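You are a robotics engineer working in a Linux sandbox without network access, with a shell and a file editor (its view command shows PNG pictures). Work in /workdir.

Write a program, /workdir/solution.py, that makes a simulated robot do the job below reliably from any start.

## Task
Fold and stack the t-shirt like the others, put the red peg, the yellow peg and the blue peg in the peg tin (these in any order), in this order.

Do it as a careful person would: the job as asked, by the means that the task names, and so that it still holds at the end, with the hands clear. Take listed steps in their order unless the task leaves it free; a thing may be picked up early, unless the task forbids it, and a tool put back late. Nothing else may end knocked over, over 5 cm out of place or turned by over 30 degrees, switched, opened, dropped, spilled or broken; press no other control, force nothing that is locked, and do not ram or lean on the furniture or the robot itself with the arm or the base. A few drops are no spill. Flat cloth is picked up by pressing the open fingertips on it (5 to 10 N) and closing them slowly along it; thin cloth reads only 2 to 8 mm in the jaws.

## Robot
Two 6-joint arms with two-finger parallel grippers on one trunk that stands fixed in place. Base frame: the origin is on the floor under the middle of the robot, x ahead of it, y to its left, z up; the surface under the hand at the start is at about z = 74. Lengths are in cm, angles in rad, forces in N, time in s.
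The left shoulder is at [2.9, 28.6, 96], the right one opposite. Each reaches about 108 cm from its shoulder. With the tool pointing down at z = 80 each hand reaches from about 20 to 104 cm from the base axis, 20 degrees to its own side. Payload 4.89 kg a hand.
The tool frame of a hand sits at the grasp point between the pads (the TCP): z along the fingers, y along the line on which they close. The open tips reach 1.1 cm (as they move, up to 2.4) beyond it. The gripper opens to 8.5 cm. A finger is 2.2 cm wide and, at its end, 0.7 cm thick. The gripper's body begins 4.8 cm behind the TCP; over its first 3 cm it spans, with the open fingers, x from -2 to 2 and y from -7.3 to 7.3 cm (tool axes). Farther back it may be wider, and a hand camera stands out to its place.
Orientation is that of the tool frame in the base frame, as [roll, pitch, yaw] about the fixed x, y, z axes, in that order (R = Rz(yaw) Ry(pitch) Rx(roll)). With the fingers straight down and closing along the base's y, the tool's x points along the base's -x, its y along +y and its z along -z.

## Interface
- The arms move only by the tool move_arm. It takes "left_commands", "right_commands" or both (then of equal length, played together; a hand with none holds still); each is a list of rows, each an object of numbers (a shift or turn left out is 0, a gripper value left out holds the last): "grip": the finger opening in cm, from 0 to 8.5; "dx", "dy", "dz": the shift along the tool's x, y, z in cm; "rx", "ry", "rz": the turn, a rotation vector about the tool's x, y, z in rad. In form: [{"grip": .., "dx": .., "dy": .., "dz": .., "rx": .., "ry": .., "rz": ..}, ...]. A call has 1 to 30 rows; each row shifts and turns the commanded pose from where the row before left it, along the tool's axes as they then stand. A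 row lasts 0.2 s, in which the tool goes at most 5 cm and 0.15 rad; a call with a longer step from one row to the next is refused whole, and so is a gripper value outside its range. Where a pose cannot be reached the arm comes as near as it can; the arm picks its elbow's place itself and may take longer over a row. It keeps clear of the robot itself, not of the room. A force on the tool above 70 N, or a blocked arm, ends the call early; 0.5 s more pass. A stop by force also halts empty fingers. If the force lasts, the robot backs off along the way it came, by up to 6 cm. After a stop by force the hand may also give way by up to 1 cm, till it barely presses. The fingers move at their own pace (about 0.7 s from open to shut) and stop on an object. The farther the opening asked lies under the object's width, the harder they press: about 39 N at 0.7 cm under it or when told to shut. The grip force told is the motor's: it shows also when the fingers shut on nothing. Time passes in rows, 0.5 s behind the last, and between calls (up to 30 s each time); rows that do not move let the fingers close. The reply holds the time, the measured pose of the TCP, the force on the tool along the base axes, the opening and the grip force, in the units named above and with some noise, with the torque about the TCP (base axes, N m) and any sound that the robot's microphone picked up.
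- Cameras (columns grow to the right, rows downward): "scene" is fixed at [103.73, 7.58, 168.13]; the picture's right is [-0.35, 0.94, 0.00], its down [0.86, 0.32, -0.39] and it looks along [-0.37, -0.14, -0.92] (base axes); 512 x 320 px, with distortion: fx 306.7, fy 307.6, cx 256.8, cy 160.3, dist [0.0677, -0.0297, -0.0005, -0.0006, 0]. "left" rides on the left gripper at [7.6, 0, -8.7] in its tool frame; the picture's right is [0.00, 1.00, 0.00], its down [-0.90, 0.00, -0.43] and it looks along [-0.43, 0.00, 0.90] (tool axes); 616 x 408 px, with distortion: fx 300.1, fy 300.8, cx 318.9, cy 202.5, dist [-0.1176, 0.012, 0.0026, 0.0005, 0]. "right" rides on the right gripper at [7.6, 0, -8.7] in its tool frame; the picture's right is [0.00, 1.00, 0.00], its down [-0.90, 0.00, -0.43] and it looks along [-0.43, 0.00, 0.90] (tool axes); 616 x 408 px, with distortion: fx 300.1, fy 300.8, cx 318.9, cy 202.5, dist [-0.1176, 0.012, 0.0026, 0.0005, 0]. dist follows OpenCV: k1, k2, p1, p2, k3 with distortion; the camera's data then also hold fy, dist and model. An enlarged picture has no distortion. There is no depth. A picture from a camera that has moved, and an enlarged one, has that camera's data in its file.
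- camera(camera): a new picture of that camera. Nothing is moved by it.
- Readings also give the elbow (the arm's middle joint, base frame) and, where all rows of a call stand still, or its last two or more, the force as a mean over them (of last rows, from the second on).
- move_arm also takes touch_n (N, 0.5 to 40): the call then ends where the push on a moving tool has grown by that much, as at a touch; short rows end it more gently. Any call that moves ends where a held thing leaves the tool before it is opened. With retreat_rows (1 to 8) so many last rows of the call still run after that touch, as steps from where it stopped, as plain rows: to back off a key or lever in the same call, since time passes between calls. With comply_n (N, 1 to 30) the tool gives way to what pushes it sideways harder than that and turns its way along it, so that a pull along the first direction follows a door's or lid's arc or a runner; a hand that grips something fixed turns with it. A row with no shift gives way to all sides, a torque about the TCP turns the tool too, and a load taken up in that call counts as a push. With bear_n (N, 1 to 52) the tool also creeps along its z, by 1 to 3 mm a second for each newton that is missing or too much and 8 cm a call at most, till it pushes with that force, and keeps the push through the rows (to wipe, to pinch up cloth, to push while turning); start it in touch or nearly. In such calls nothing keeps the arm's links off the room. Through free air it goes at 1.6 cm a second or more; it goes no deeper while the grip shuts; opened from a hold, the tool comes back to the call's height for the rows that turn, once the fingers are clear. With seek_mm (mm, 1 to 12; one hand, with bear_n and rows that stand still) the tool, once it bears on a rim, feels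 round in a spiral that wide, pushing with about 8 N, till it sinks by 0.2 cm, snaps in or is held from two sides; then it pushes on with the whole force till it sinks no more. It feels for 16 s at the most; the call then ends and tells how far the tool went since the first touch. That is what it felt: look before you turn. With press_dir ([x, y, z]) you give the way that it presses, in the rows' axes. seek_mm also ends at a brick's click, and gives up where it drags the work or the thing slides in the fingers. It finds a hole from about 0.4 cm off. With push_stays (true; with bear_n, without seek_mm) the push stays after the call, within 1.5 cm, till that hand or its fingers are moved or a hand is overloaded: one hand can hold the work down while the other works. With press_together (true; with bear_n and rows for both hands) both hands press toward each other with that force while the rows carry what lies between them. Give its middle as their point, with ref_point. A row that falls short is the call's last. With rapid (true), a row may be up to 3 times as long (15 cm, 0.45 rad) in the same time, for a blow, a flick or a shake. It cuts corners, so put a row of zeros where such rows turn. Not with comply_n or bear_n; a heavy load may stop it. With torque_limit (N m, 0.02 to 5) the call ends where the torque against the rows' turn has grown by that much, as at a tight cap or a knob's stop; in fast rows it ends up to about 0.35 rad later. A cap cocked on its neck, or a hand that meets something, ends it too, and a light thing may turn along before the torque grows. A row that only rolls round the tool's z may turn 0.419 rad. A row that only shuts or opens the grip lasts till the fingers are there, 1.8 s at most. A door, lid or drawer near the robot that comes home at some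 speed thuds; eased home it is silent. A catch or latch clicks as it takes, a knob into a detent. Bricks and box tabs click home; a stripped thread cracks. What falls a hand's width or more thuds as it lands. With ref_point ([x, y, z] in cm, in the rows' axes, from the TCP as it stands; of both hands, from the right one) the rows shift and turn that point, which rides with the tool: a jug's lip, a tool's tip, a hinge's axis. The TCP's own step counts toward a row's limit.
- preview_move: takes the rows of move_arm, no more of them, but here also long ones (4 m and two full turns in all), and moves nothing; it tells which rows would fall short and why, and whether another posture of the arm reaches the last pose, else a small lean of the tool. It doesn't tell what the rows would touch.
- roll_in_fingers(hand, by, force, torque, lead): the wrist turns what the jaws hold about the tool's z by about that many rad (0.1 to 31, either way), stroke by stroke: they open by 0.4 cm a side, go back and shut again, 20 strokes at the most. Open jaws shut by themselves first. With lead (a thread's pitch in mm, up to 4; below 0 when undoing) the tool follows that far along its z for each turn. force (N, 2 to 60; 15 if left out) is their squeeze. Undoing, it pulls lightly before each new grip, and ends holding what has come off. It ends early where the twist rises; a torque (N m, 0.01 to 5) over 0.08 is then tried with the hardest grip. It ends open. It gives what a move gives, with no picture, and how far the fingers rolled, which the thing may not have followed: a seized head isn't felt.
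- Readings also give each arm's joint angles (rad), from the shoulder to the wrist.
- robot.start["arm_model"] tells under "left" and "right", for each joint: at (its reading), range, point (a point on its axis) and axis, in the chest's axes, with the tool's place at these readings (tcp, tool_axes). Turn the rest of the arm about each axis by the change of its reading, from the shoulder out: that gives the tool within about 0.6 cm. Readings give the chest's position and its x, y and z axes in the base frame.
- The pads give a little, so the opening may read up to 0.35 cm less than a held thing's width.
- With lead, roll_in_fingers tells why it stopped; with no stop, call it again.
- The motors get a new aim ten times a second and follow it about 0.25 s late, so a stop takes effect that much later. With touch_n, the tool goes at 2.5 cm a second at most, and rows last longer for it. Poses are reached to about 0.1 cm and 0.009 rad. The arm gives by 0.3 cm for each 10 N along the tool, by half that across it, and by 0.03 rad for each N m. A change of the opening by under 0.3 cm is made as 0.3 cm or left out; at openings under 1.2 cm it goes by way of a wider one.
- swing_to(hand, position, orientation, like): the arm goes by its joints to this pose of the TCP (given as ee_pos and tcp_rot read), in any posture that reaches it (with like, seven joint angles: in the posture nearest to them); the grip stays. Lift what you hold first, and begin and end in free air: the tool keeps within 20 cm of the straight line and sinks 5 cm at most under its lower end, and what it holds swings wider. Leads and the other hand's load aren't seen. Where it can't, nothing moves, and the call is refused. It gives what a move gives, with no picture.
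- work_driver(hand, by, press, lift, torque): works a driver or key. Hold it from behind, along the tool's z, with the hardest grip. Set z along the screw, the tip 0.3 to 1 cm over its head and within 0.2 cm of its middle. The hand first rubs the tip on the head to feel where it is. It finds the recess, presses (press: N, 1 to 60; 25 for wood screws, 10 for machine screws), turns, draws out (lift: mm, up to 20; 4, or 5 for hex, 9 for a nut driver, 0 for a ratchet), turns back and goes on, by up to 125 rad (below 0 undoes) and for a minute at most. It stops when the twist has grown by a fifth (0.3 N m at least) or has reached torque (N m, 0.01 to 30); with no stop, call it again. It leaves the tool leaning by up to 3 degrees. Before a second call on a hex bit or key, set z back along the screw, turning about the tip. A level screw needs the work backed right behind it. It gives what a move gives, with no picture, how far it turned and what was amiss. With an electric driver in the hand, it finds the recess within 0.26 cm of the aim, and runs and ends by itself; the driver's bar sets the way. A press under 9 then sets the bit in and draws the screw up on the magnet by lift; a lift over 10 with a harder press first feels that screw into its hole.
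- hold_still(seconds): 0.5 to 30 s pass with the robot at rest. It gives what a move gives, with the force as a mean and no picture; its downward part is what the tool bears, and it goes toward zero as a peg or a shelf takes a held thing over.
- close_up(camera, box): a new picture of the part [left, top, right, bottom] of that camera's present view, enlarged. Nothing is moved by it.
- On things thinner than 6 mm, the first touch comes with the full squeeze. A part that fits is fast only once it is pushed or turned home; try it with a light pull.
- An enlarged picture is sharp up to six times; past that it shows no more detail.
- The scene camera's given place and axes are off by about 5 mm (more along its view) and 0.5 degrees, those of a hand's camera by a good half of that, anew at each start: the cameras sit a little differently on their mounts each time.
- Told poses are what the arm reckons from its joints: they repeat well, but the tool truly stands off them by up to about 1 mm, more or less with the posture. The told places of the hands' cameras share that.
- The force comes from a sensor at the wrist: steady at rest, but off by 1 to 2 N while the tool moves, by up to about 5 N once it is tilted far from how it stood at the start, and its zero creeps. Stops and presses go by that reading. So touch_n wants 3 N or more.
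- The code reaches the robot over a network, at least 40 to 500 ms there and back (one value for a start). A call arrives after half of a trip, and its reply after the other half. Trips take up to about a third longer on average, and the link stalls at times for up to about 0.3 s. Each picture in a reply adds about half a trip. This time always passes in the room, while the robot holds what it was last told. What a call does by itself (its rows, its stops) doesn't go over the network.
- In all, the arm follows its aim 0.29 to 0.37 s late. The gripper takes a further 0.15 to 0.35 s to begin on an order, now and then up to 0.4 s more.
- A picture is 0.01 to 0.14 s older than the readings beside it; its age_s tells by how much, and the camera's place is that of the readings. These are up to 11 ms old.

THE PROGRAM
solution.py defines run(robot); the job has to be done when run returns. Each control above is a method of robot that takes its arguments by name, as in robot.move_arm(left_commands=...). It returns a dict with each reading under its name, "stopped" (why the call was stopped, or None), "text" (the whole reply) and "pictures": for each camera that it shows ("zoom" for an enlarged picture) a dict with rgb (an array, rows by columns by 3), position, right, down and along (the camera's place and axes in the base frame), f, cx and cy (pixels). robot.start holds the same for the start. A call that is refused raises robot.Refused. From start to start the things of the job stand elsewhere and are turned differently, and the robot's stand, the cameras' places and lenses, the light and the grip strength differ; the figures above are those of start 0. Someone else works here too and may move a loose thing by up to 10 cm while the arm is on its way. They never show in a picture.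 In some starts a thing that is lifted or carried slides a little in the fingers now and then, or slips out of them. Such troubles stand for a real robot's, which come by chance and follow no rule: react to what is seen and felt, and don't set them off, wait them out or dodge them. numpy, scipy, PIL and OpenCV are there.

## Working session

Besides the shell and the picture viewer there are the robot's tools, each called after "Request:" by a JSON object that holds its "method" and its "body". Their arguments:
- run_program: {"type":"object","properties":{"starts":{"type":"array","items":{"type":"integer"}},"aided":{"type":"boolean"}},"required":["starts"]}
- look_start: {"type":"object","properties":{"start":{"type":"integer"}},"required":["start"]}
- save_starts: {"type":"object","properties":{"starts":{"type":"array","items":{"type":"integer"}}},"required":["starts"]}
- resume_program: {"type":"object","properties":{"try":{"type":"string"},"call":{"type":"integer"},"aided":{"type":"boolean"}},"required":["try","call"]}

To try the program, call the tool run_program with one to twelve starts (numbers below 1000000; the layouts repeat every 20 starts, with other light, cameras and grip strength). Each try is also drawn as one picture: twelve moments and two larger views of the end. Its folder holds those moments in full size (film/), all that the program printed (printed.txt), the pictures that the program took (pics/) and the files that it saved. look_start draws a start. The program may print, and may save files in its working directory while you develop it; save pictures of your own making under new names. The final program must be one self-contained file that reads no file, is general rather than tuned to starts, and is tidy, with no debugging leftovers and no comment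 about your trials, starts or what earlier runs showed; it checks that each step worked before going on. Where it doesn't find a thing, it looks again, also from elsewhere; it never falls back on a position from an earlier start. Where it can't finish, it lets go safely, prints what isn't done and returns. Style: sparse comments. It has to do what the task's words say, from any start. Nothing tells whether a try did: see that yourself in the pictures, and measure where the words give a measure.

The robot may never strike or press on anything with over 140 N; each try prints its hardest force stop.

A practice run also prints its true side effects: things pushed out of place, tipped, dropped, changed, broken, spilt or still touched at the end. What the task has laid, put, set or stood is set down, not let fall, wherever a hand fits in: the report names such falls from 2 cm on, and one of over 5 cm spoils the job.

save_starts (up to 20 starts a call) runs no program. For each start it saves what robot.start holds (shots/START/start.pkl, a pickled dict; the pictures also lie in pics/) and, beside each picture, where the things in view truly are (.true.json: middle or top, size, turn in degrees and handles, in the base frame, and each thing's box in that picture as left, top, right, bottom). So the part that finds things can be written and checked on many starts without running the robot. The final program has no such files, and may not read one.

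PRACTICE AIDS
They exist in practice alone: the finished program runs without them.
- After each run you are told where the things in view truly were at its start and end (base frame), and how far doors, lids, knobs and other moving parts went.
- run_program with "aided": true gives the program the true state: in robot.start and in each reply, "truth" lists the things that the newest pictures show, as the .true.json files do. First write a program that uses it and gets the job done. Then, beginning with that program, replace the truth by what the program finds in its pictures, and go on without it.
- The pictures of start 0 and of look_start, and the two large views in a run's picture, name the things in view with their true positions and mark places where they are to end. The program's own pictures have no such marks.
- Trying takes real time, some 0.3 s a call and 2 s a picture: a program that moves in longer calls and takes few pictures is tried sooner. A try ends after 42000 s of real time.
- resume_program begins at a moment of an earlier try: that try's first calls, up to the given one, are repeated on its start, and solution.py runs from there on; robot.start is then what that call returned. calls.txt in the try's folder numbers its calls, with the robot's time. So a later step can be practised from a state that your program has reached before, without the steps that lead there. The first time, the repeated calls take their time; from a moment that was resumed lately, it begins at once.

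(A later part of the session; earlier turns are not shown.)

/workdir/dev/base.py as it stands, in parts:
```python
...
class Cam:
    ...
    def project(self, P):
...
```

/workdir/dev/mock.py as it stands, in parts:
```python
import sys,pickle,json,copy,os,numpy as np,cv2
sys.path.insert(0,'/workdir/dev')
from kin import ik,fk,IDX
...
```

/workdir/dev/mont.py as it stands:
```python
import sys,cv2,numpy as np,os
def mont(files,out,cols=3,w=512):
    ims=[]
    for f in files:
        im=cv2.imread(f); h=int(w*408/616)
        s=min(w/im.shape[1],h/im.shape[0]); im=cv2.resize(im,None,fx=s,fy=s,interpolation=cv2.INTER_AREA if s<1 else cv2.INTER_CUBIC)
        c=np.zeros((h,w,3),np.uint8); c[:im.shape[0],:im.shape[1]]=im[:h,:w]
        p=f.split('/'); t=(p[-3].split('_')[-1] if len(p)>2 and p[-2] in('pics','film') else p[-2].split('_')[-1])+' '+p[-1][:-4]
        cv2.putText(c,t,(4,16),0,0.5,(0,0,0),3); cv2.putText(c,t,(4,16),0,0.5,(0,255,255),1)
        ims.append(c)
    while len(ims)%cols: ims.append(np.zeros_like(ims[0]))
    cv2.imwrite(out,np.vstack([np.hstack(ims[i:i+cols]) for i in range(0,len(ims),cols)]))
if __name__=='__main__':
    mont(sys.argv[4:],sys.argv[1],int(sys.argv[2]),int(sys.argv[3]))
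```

View /workdir/v/a.png

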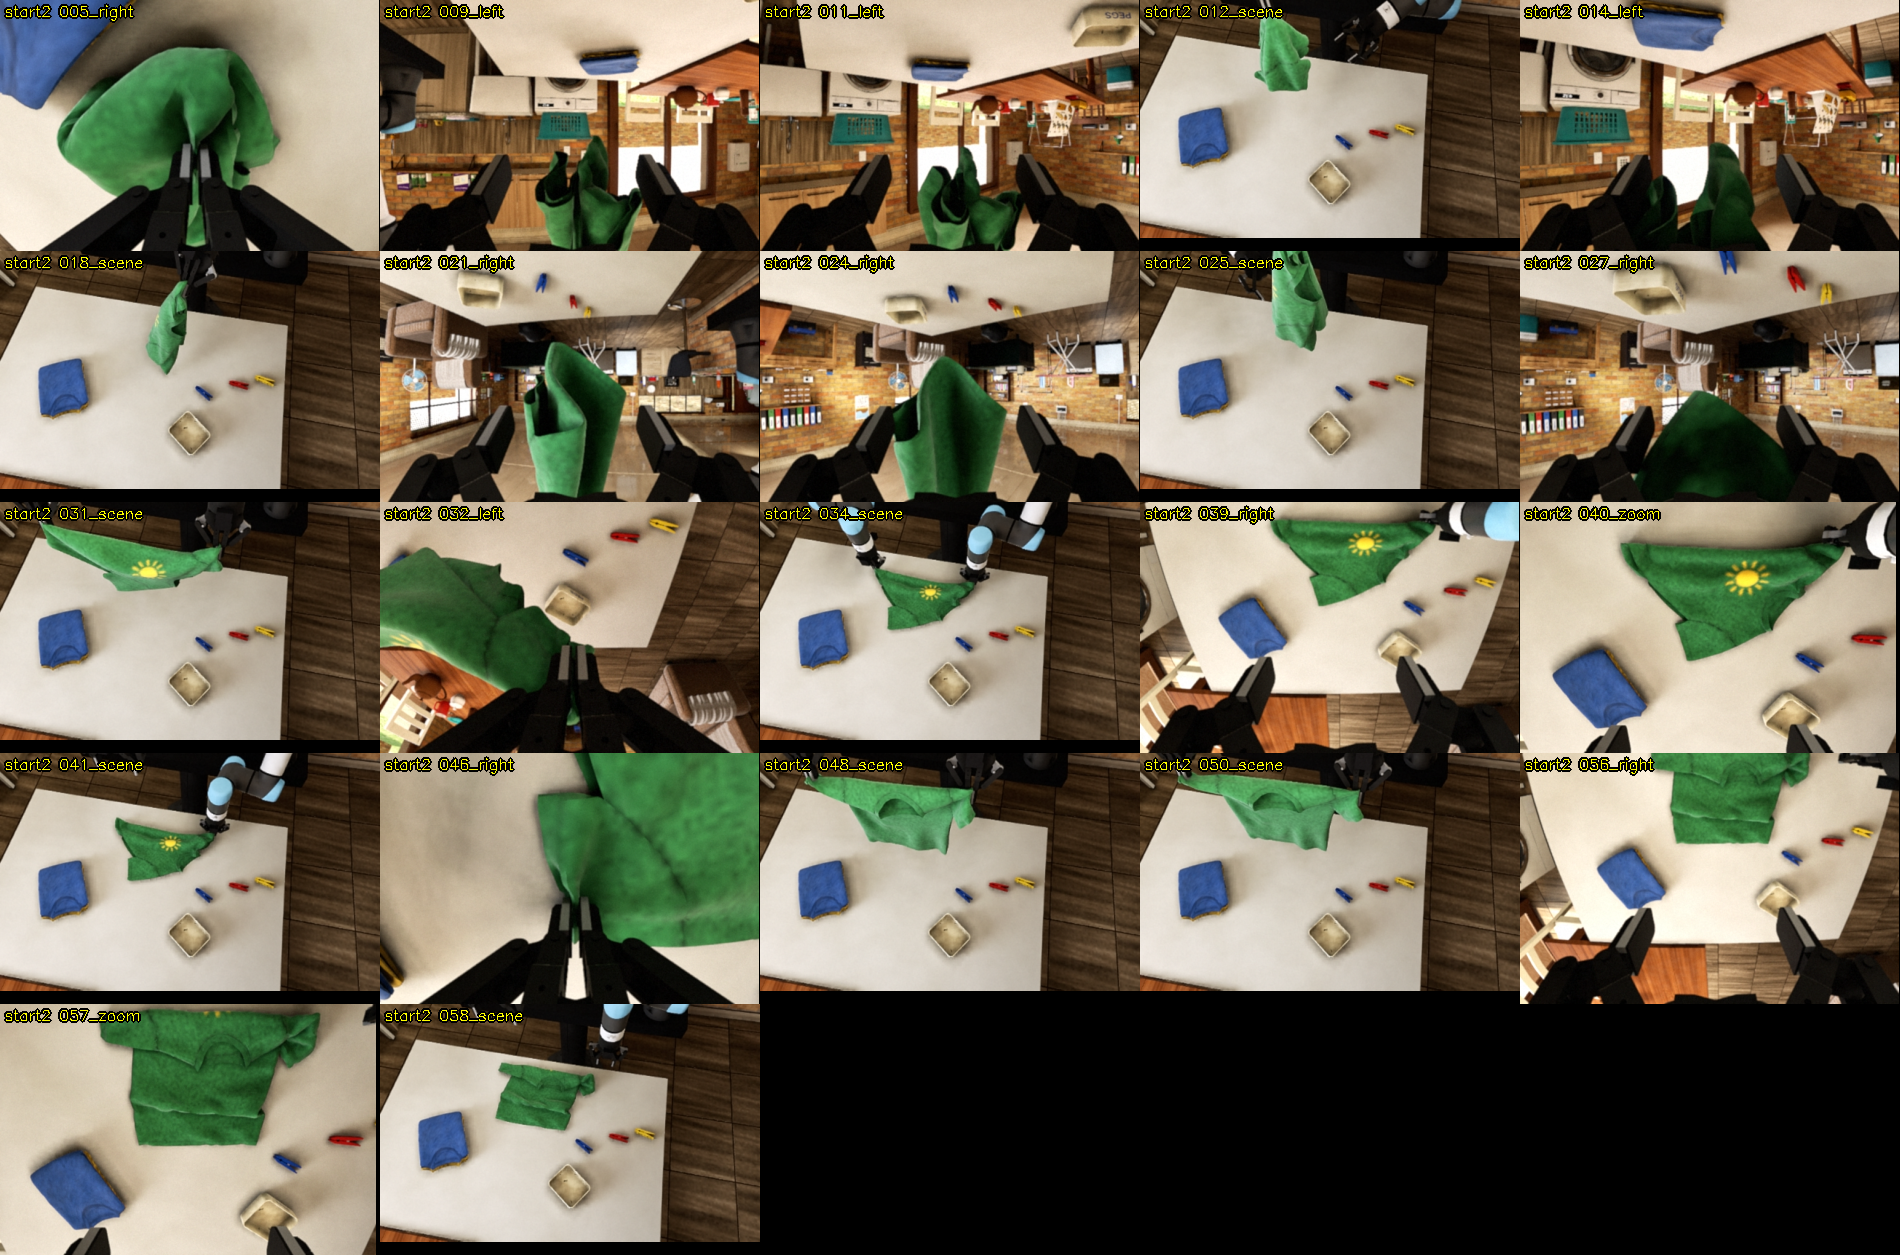

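```bash
cd /workdir; for s in 0 3 5 8 12; do echo == $s; grep -E "look (left|right)|lowest|span|far|stop=stop" runs/005_start$s/log.txt | cut -c1-170 | awk 'NR!=2 && NR!=5 && NR!=8' | head -14;  grep -E "#(2|3|4) t" runs/005_start$s/log.txt; done; python3 dev/mont.py v/a.png 6 320 $(for s in 0 3 5 8 12; do f=($(ls runs/005_start$s/pics/*.png | tail -n +4)); echo ${f[0]} ${f[4]} ${f[9]} ${f[10]} ${f[14]} ${f[20]}; done)
```

```text
== 0
  #5 look right ([[68.8, -31.7, 74.1], [68.9, -26.0, 74.2], [67.2, -29.8, 76.2], [75.6, -32.5, 74.1]], [74.9, -26.2, 74.3], 0.19)
  #10 look left ([[66.3, -2.3, 126.8], [65.0, -0.8, 120.9], [75.7, 0.5, 94.4], [70.8, 3.3, 95.4]], [74.5, -9.2, 93.1], 0.1)
lowest [73.6 -6.9 94.6]
  #19 look right ([[69.7, -4.1, 117.0], [73.3, -2.2, 114.6], [69.8, 4.5, 138.1], [67.3, 3.7, 140.0]], [70.3, 3.1, 137.6], 0.07)
  #21 look right ([[70.7, -7.7, 117.7], [74.0, -5.7, 115.2], [69.8, 4.5, 138.1], [67.3, 3.7, 140.0]], [70.2, 3.1, 137.7], 0.1)
  #24 look right ([[70.6, -6.6, 117.5], [74.0, -4.6, 115.0], [69.8, 4.6, 138.1], [67.3, 3.7, 140.0]], [70.2, 3.2, 137.7], 0.09)
span 30.70951806850768
  #28 look left ([[71.3, -16.3, 109.5], [69.5, -17.4, 108.3], [67.8, 12.4, 118.3], [67.1, 10.5, 120.8]], [68.2, 11.7, 117.0], 0.17)
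  #34 look right ([[65.5, -15.9, 75.3], [62.4, -17.7, 74.2], [51.9, 13.7, 74.7], [50.7, 10.5, 76.5]], [51.0, 12.7, 74.2], 0.26)
far [ 64.8 -13.1] keep left
  #40 look right ([[64.8, -14.2, 74.3], [62.7, -17.1, 74.2], [51.9, 13.8, 74.7], [50.7, 10.5, 76.5]], [51.0, 12.7, 74.2], 0.25)
  #43 t=62.7 real=45.3 n=3 stop=stopped in row 1 (left hand): the force on the tool changed by as much as was asked; the commanded pose now lies on the row's line, as far
span 36.83260762886957
  #49 look right ([[44.1, -0.2, 75.5], [57.4, -14.0, 74.5], [52.5, 17.9, 74.8], [49.8, 15.7, 76.0]], [50.0, 16.3, 74.2], 0.3)
  #2 t=2.3 real=2.6 n=3 stop=None r:[ 63.5 -31.   86.5] e=0.10 gap=4.52 F=[0.6 0.3 0.5]
  #3 t=3.6 real=11.1 n=3 stop=None r:[ 63.6 -31.   76.9] e=0.12 gap=4.52 F=[0.6 0.1 0.4]
  #4 t=8.2 real=280.0 n=10 stop=None r:[ 63.7 -31.1  76.7] e=0.19 gap=0.48 F=[ 1.5 -1.   6.9]
== 3
  #4 look right ([[86.5, -12.4, 74.1], [85.5, -6.7, 74.2], [84.6, -10.9, 76.1], [93.4, -11.8, 74.1]], [91.4, -5.7, 74.3], 0.2)
  #9 look left ([[66.2, -0.5, 125.6], [66.0, 2.5, 121.2], [76.2, -1.0, 94.2], [71.3, 2.2, 94.8]], [68.7, -6.2, 92.8], 0.1)
lowest [70.9 -5.3 94.3]
  #18 look right ([[74.4, -3.6, 113.0], [67.6, -1.3, 99.4], [75.6, 2.1, 116.0], [67.6, 3.6, 137.5]], [69.9, 5.1, 138.4], 0.12)
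  #20 look right ([[74.7, -3.1, 113.0], [68.2, -1.1, 99.4], [75.9, 1.6, 116.0], [67.6, 3.7, 137.5]], [70.0, 5.1, 138.3], 0.11)
  #23 look right ([[74.2, -2.8, 112.8], [67.4, 0.4, 99.7], [75.9, 1.7, 116.0], [67.6, 3.7, 137.5]], [70.0, 5.1, 138.3], 0.11)
span 39.33923868099128
  #27 look left ([[71.8, -12.9, 107.0], [66.7, -25.0, 118.1], [71.1, -1.5, 97.2], [66.6, 15.0, 118.3]], [68.0, 15.5, 116.6], 0.2)
  #33 look right ([[66.5, -12.8, 75.0], [51.2, -24.0, 74.2], [75.0, -0.2, 74.9], [49.3, 15.0, 74.3]], [53.5, 14.9, 74.1], 0.41)
far [72.9 -1.2] keep left
  #39 look right ([[66.5, -12.8, 75.0], [51.2, -24.0, 74.2], [75.0, -0.5, 74.1], [49.4, 15.1, 74.3]], [53.8, 14.6, 74.2], 0.4)
  #42 t=81.5 real=57.5 n=3 stop=stopped in row 1 (right hand): the force on the tool changed by as much as was asked; the commanded pose now lies on the row's line, as fa
span 37.250295423695746
  #48 look right ([[40.1, 8.3, 1.0], [39.2, 18.4, 0.1], [30.3, 24.5, 0.1], [53.2, 37.1, 1.2]], [45.7, 25.5, 1.5], 0.35)
  #2 t=3.0 real=3.2 n=4 stop=None r:[ 81.4 -12.8  86.2] e=0.05 gap=4.53 F=[ 0.4 -0.1 -0.2]
  #3 t=7.8 real=180.8 n=12 stop=None r:[ 81.4 -12.8  76.8] e=0.30 gap=0.65 F=[ 0.9 -1.2  5.8]
== 5
  #4 look right ([[84.0, -16.8, 74.1], [84.2, -10.9, 74.2], [82.5, -14.5, 76.2], [91.0, -17.2, 74.1]], [90.7, -10.8, 74.2], 0.2)
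  #9 look left ([[64.4, -9.8, 91.8], [62.3, -4.0, 98.2], [71.4, 0.7, 118.6], [68.9, -2.6, 98.5]], [72.7, -3.2, 121.3], 0.11)
lowest [62.  -8.4 94.8]
  #18 look right ([[66.4, 3.8, 137.6], [65.9, 4.9, 127.5], [71.4, 0.6, 102.2], [62.2, 6.5, 109.7]], [62.5, -0.6, 102.4], 0.11)
  #20 look right ([[66.4, 3.7, 137.6], [66.0, 5.6, 127.7], [72.1, 3.5, 102.4], [61.5, 7.2, 110.0]], [63.1, 2.0, 102.3], 0.1)
  #23 look right ([[66.4, 3.8, 137.6], [65.9, 5.8, 127.7], [72.2, 5.2, 102.6], [61.1, 7.2, 110.1]], [63.5, 3.2, 102.4], 0.1)
span 38.223193220870485
  #27 look left ([[65.5, 13.7, 118.6], [69.0, 7.2, 107.1], [71.5, -25.2, 110.3], [66.3, -7.5, 96.4]], [69.7, -24.1, 115.5], 0.19)
  #33 look left ([[48.2, 14.2, 74.2], [65.0, 7.9, 74.2], [60.3, -26.2, 74.2], [72.7, -7.5, 74.6]], [55.2, -23.9, 74.2], 0.42)
far [69.9 -6.9] keep right
  #39 look left ([[48.2, 14.2, 74.2], [65.0, 7.9, 74.2], [60.2, -26.2, 74.2], [72.6, -7.9, 74.1]], [55.2, -23.8, 74.2], 0.41)
  #42 t=92.7 real=37.8 n=3 stop=stopped in row 1 (left hand): the force on the tool changed by as much as was asked; the commanded pose now lies on the row's line, as far
span 35.93031681423813
  #48 look right ([[53.5, 7.5, 75.2], [67.7, -16.2, 74.8], [58.3, -23.6, 74.1], [45.3, -12.0, 75.3]], [52.3, -21.5, 74.4], 0.36)
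  #2 t=4.0 real=4.8 n=4 stop=None r:[88.  -7.2 87.6] e=0.12 gap=4.03 F=[-0.6 -0.5  0.1]
  #3 t=17.4 real=1002.3 n=12 stop=None r:[88.1 -7.1 78. ] e=0.07 gap=0.38 F=[ 0.4 -0.5  0.8]
== 8
  #4 look right ([[79.1, -9.4, 74.1], [80.1, -3.4, 74.1], [78.1, -7.4, 74.7], [85.8, -10.8, 74.1]], [86.1, -4.2, 74.4], 0.21)
  #9 look left ([[63.6, -8.7, 91.6], [65.6, -4.1, 103.4], [65.3, -2.6, 128.9], [75.8, -6.6, 92.8]], [69.8, 6.0, 112.7], 0.13)
lowest [ 68.  -11.6  93.1]
  #18 look right ([[65.7, 4.2, 139.7], [69.2, 3.9, 118.5], [65.7, -6.2, 99.2], [66.6, 6.6, 110.9]], [67.2, -1.0, 101.2], 0.1)
  #20 look right ([[65.6, 4.2, 139.8], [69.6, 4.9, 118.7], [64.5, -2.9, 98.7], [67.1, 8.1, 111.1]], [66.6, 2.1, 101.1], 0.1)
  #23 look right ([[65.7, 4.2, 139.7], [70.4, 5.4, 118.9], [69.0, 0.8, 98.3], [67.9, 8.2, 111.1]], [69.5, 4.4, 101.4], 0.1)
span 39.8194826686636
  #27 look left ([[65.3, 14.7, 120.8], [69.9, 1.3, 101.5], [65.7, -24.7, 118.6], [66.3, 1.3, 93.5]], [69.4, -21.0, 105.8], 0.19)
  #33 look left ([[49.0, 14.0, 75.1], [71.0, 0.8, 76.2], [49.0, -25.5, 74.2], [72.5, 1.6, 74.1]], [65.5, -21.5, 74.8], 0.46)
far [72.  -1.8] keep right
  #39 look left ([[49.0, 14.0, 75.1], [71.0, 0.4, 76.1], [48.9, -25.5, 74.2], [72.0, 0.2, 74.1]], [65.4, -20.3, 75.1], 0.44)
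  #42 t=78.1 real=29.6 n=3 stop=stopped in row 1 (right hand): the force on the tool changed by as much as was asked; the commanded pose now lies on the row's line, as fa
span 38.771118918129524
  #48 look right ([[70.8, 14.5, 74.2], [70.2, -15.4, 74.2], [51.0, -22.5, 74.1], [48.6, 16.0, 75.3]], [56.0, -2.2, 74.6], 0.61)
  #2 t=3.3 real=3.8 n=4 stop=None r:[78.2 -6.2 87.9] e=0.05 gap=3.05 F=[-0.1 -0.2  0.1]
  #3 t=14.1 real=744.8 n=12 stop=None r:[78.3 -6.2 78. ] e=0.08 gap=0.24 F=[-0.3  0.1  0.9]
== 12
  #5 look right ([[76.4, -25.3, 74.1], [78.8, -19.6, 74.2], [75.9, -22.8, 75.1], [83.2, -28.1, 74.1]], [84.3, -21.7, 74.4], 0.2)
  #10 look left ([[72.3, -0.1, 121.2], [74.5, 2.0, 117.2], [63.2, -1.8, 90.9], [65.6, -0.2, 93.2]], [64.6, -5.7, 90.9], 0.11)
lowest [66.3 -6.1 92.6]
  #19 look right ([[74.0, -2.7, 114.9], [73.5, 2.5, 115.7], [63.6, 6.2, 141.2], [65.0, 5.0, 142.1]], [64.8, 4.7, 140.4], 0.11)
  #21 look right ([[74.3, -1.7, 115.0], [74.0, 3.5, 116.0], [63.5, 6.1, 141.2], [65.0, 4.9, 142.1]], [64.7, 4.6, 140.4], 0.1)
  #24 look right ([[74.3, -1.9, 115.0], [74.0, 3.3, 116.0], [63.6, 6.2, 141.2], [65.0, 5.0, 142.1]], [64.7, 4.7, 140.4], 0.1)
span 29.835778856936173
  #26 t=39.0 real=173.1 n=12 stop=stopped in row 8 (left hand): the held thing left the tool; the commanded pose is now the measured one l:[ 63.2   9.9 131.2] e=9.57 gap=
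  #28 look left ([[63.5, -26.3, 101.4], [62.6, -25.3, 101.9], [73.1, -22.8, 74.1], [73.5, -22.7, 77.4]], [58.6, -15.7, 75.4], 0.13)
  #34 look left ([[50.5, -21.5, 74.2], [55.8, -19.6, 74.2], [83.6, -25.0, 74.2], [82.7, -24.6, 75.7]], [71.8, -10.1, 74.4], 0.3)
far [ 81.2 -25.1] keep right
  #40 look left ([[50.5, -21.5, 74.2], [55.8, -19.6, 74.2], [83.4, -26.0, 74.1], [82.8, -25.5, 74.7]], [71.8, -10.1, 74.3], 0.3)
  #43 t=75.2 real=480.9 n=15 stop=stopped in row 9 (left hand): the force on the tool changed by as much as was asked; the commanded pose now lies on the row's line, as f
span 34.960307284560294
  #2 t=3.2 real=4.9 n=3 stop=None r:[ 73.  -24.   86.4] e=0.05 gap=4.03 F=[ 0.   0.  -0.1]
  #3 t=4.6 real=14.6 n=3 stop=None r:[ 73.  -23.9  77.1] e=0.06 gap=4.03 F=[-0.3  0.   0.8]
  #4 t=9.0 real=326.8 n=10 stop=None r:[ 73.1 -23.9  76.9] e=0.21 gap=0.44 F=[ 0.2 -1.2  6.1]
```

View /workdir/v/a.png

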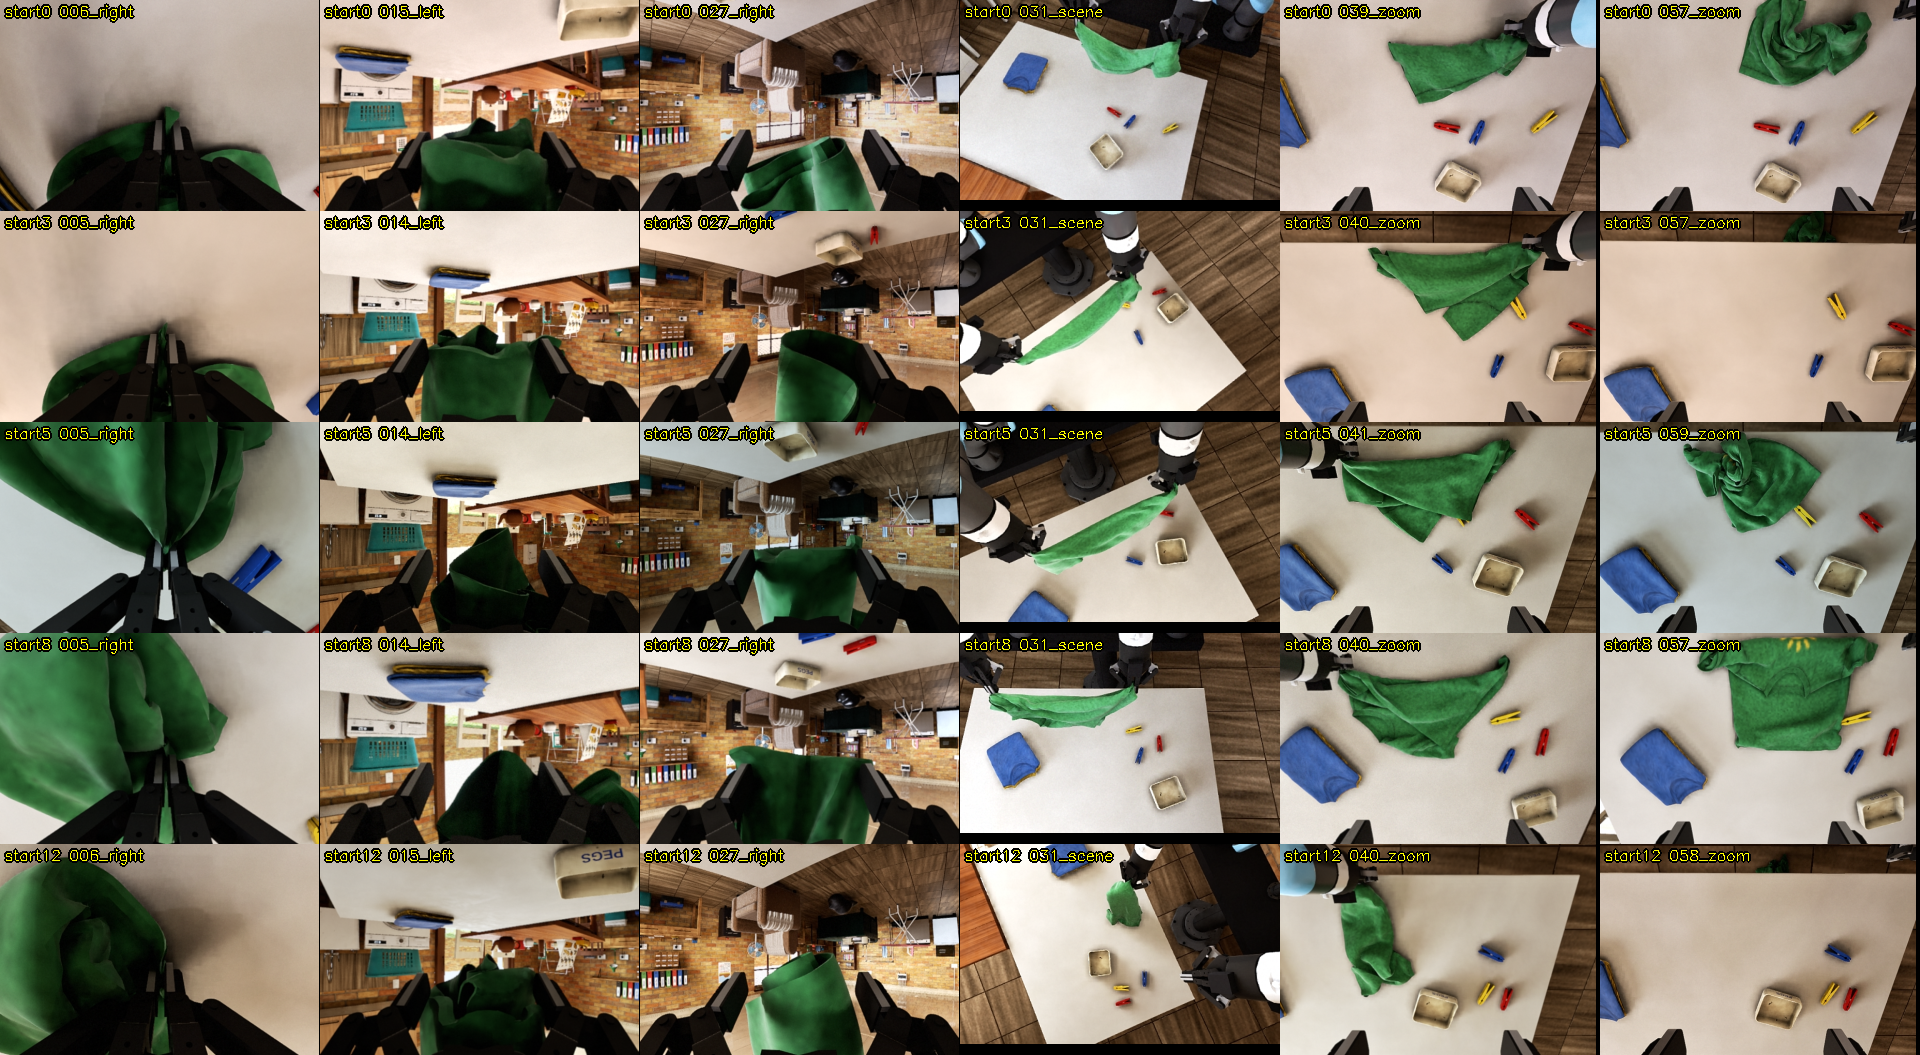

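```bash
cd /workdir; cat > dev/tools.py <<'EOF'
import sys,os,json,glob,numpy as np,cv2
_c=os.getcwd(); os.chdir('/tmp'); sys.path.insert(0,'/workdir/dev')
from base import *
os.chdir(_c)
def load(f):
    p=json.load(open(f[:-4]+'.json')); p['rgb']=cv2.imread(f)[...,::-1].copy(); return Cam(p)
def ortho(c,x0,x1,y0,y1,res=0.1,z=74.4,grid=10):
    xs=np.arange(x1,x0,-res); ys=np.arange(y1,y0,-res)
    X,Y=np.meshgrid(xs,ys,indexing='ij')
    uv=c.project(np.c_[X.ravel(),Y.ravel(),np.full(X.size,z)]).reshape(*X.shape,2).astype(np.float32)
    im=cv2.remap(c.rgb[...,::-1].copy(),uv[...,0],uv[...,1],cv2.INTER_CUBIC)
    if grid:
        for x in range(int(np.ceil(x0/grid))*grid,int(x1),grid):
            r=int((x1-x)/res); im[r:r+1,::4]=(0,0,255); cv2.putText(im,str(x),(2,r-2),0,0.4,(0,0,255),1)
        for y in range(int(np.ceil(y0/grid))*grid,int(y1),grid):
            r=int((y1-y)/res); im[::4,r:r+1]=(0,0,255); cv2.putText(im,str(y),(r+2,12),0,0.4,(0,0,255),1)
    return im
EOF
python3 - <<'EOF'
import sys; sys.path.insert(0,'/workdir/dev')
from tools import *
a=[ortho(load(f),42,86,-35,27,0.08,grid=5) for f in ['runs/005_start2/pics/040_zoom.png','runs/005_start2/pics/057_zoom.png','runs/005_start8/pics/057_zoom.png']]
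a.append(ortho(load('runs/003_start0/pics/005_right.png'),48,92,-90,-28,0.08,z=78.2,grid=5))
cv2.imwrite('v/a.png',np.vstack([np.hstack(a[:2]),np.hstack(a[2:])]))
EOF
```

```text
(no output)
```

View /workdir/v/a.png

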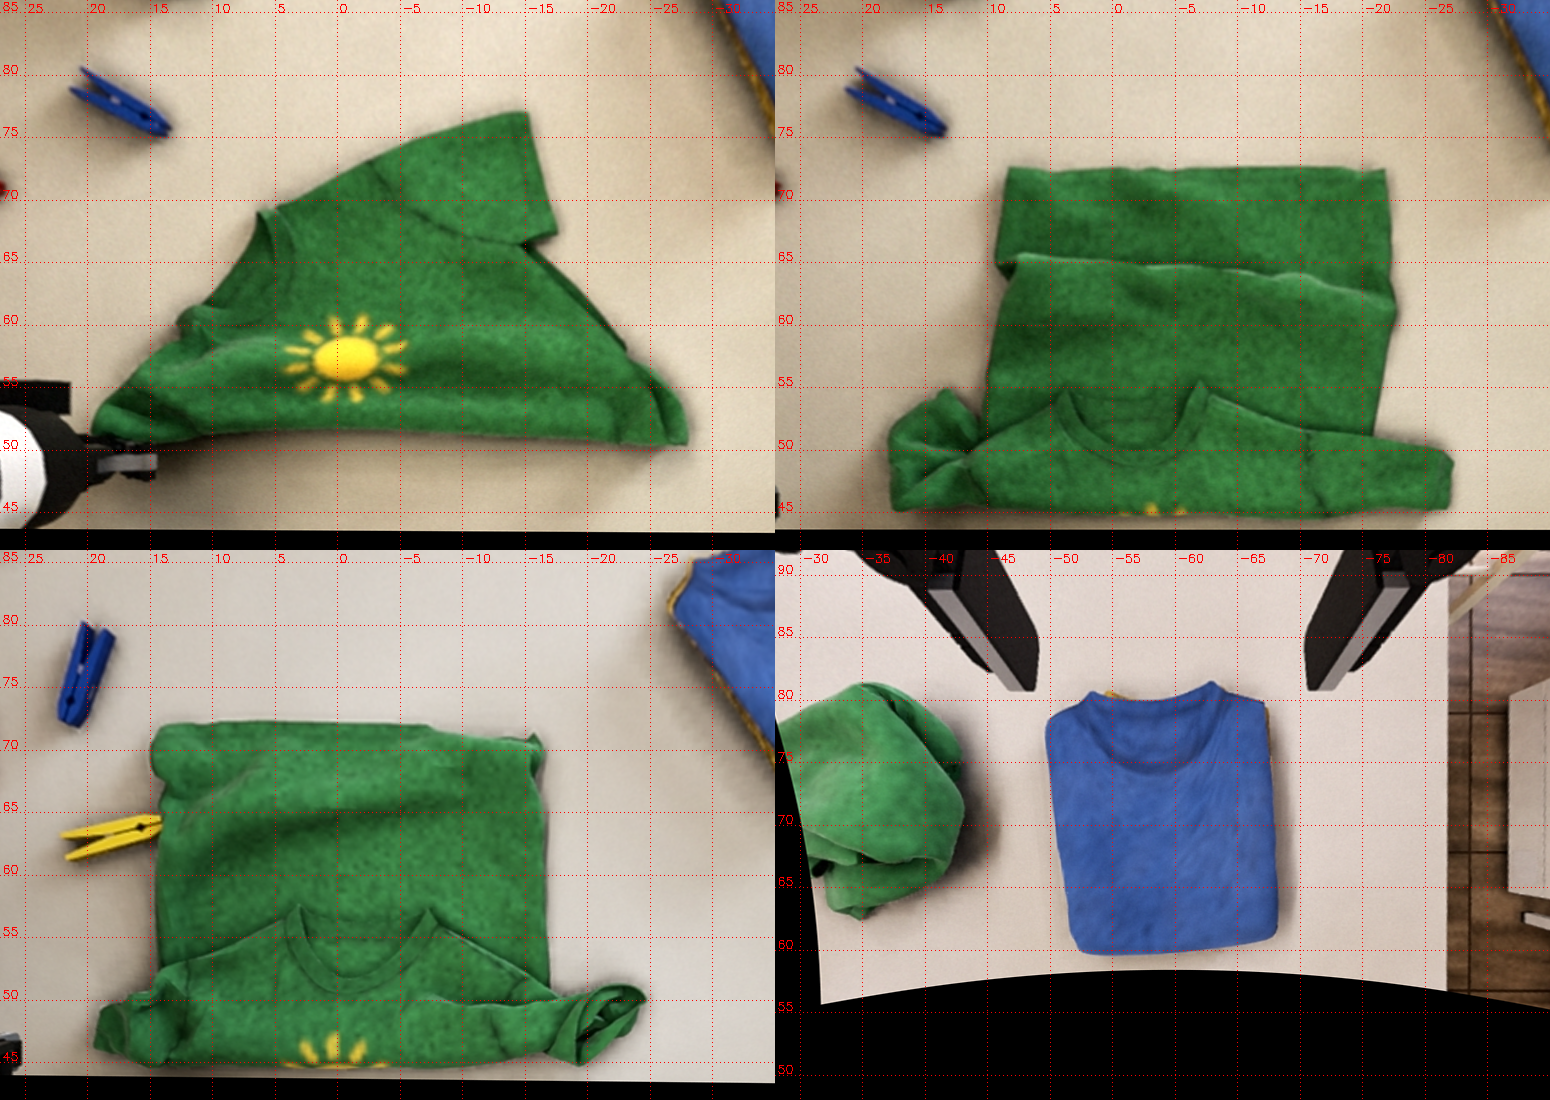

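```bash
cd /workdir
python3 - <<'EOF'
import sys; sys.path.insert(0,'/workdir/dev')
from tools import *
ims=[]
for s in range(12):
    t=[x for x in json.load(open(f'shots/{s}/pics/000_scene.true.json'))['things'] if x['name']=='tin'][0]['top']
    row=[]
    for f in [glob.glob(f'runs/004_start{s}/pics/00[1-9]_left.png')[0],f'shots/{s}/pics/000_scene.png']:
        row.append(ortho(load(f),t[0]-14,t[0]+14,t[1]-14,t[1]+14,0.125,z=78.5,grid=0)[:224,:224])
    ims.append(np.hstack(row))
cv2.imwrite('v/a.png',np.vstack([np.hstack(ims[i:i+4]) for i in range(0,12,4)]))
EOF
```

```text
(no output)
```

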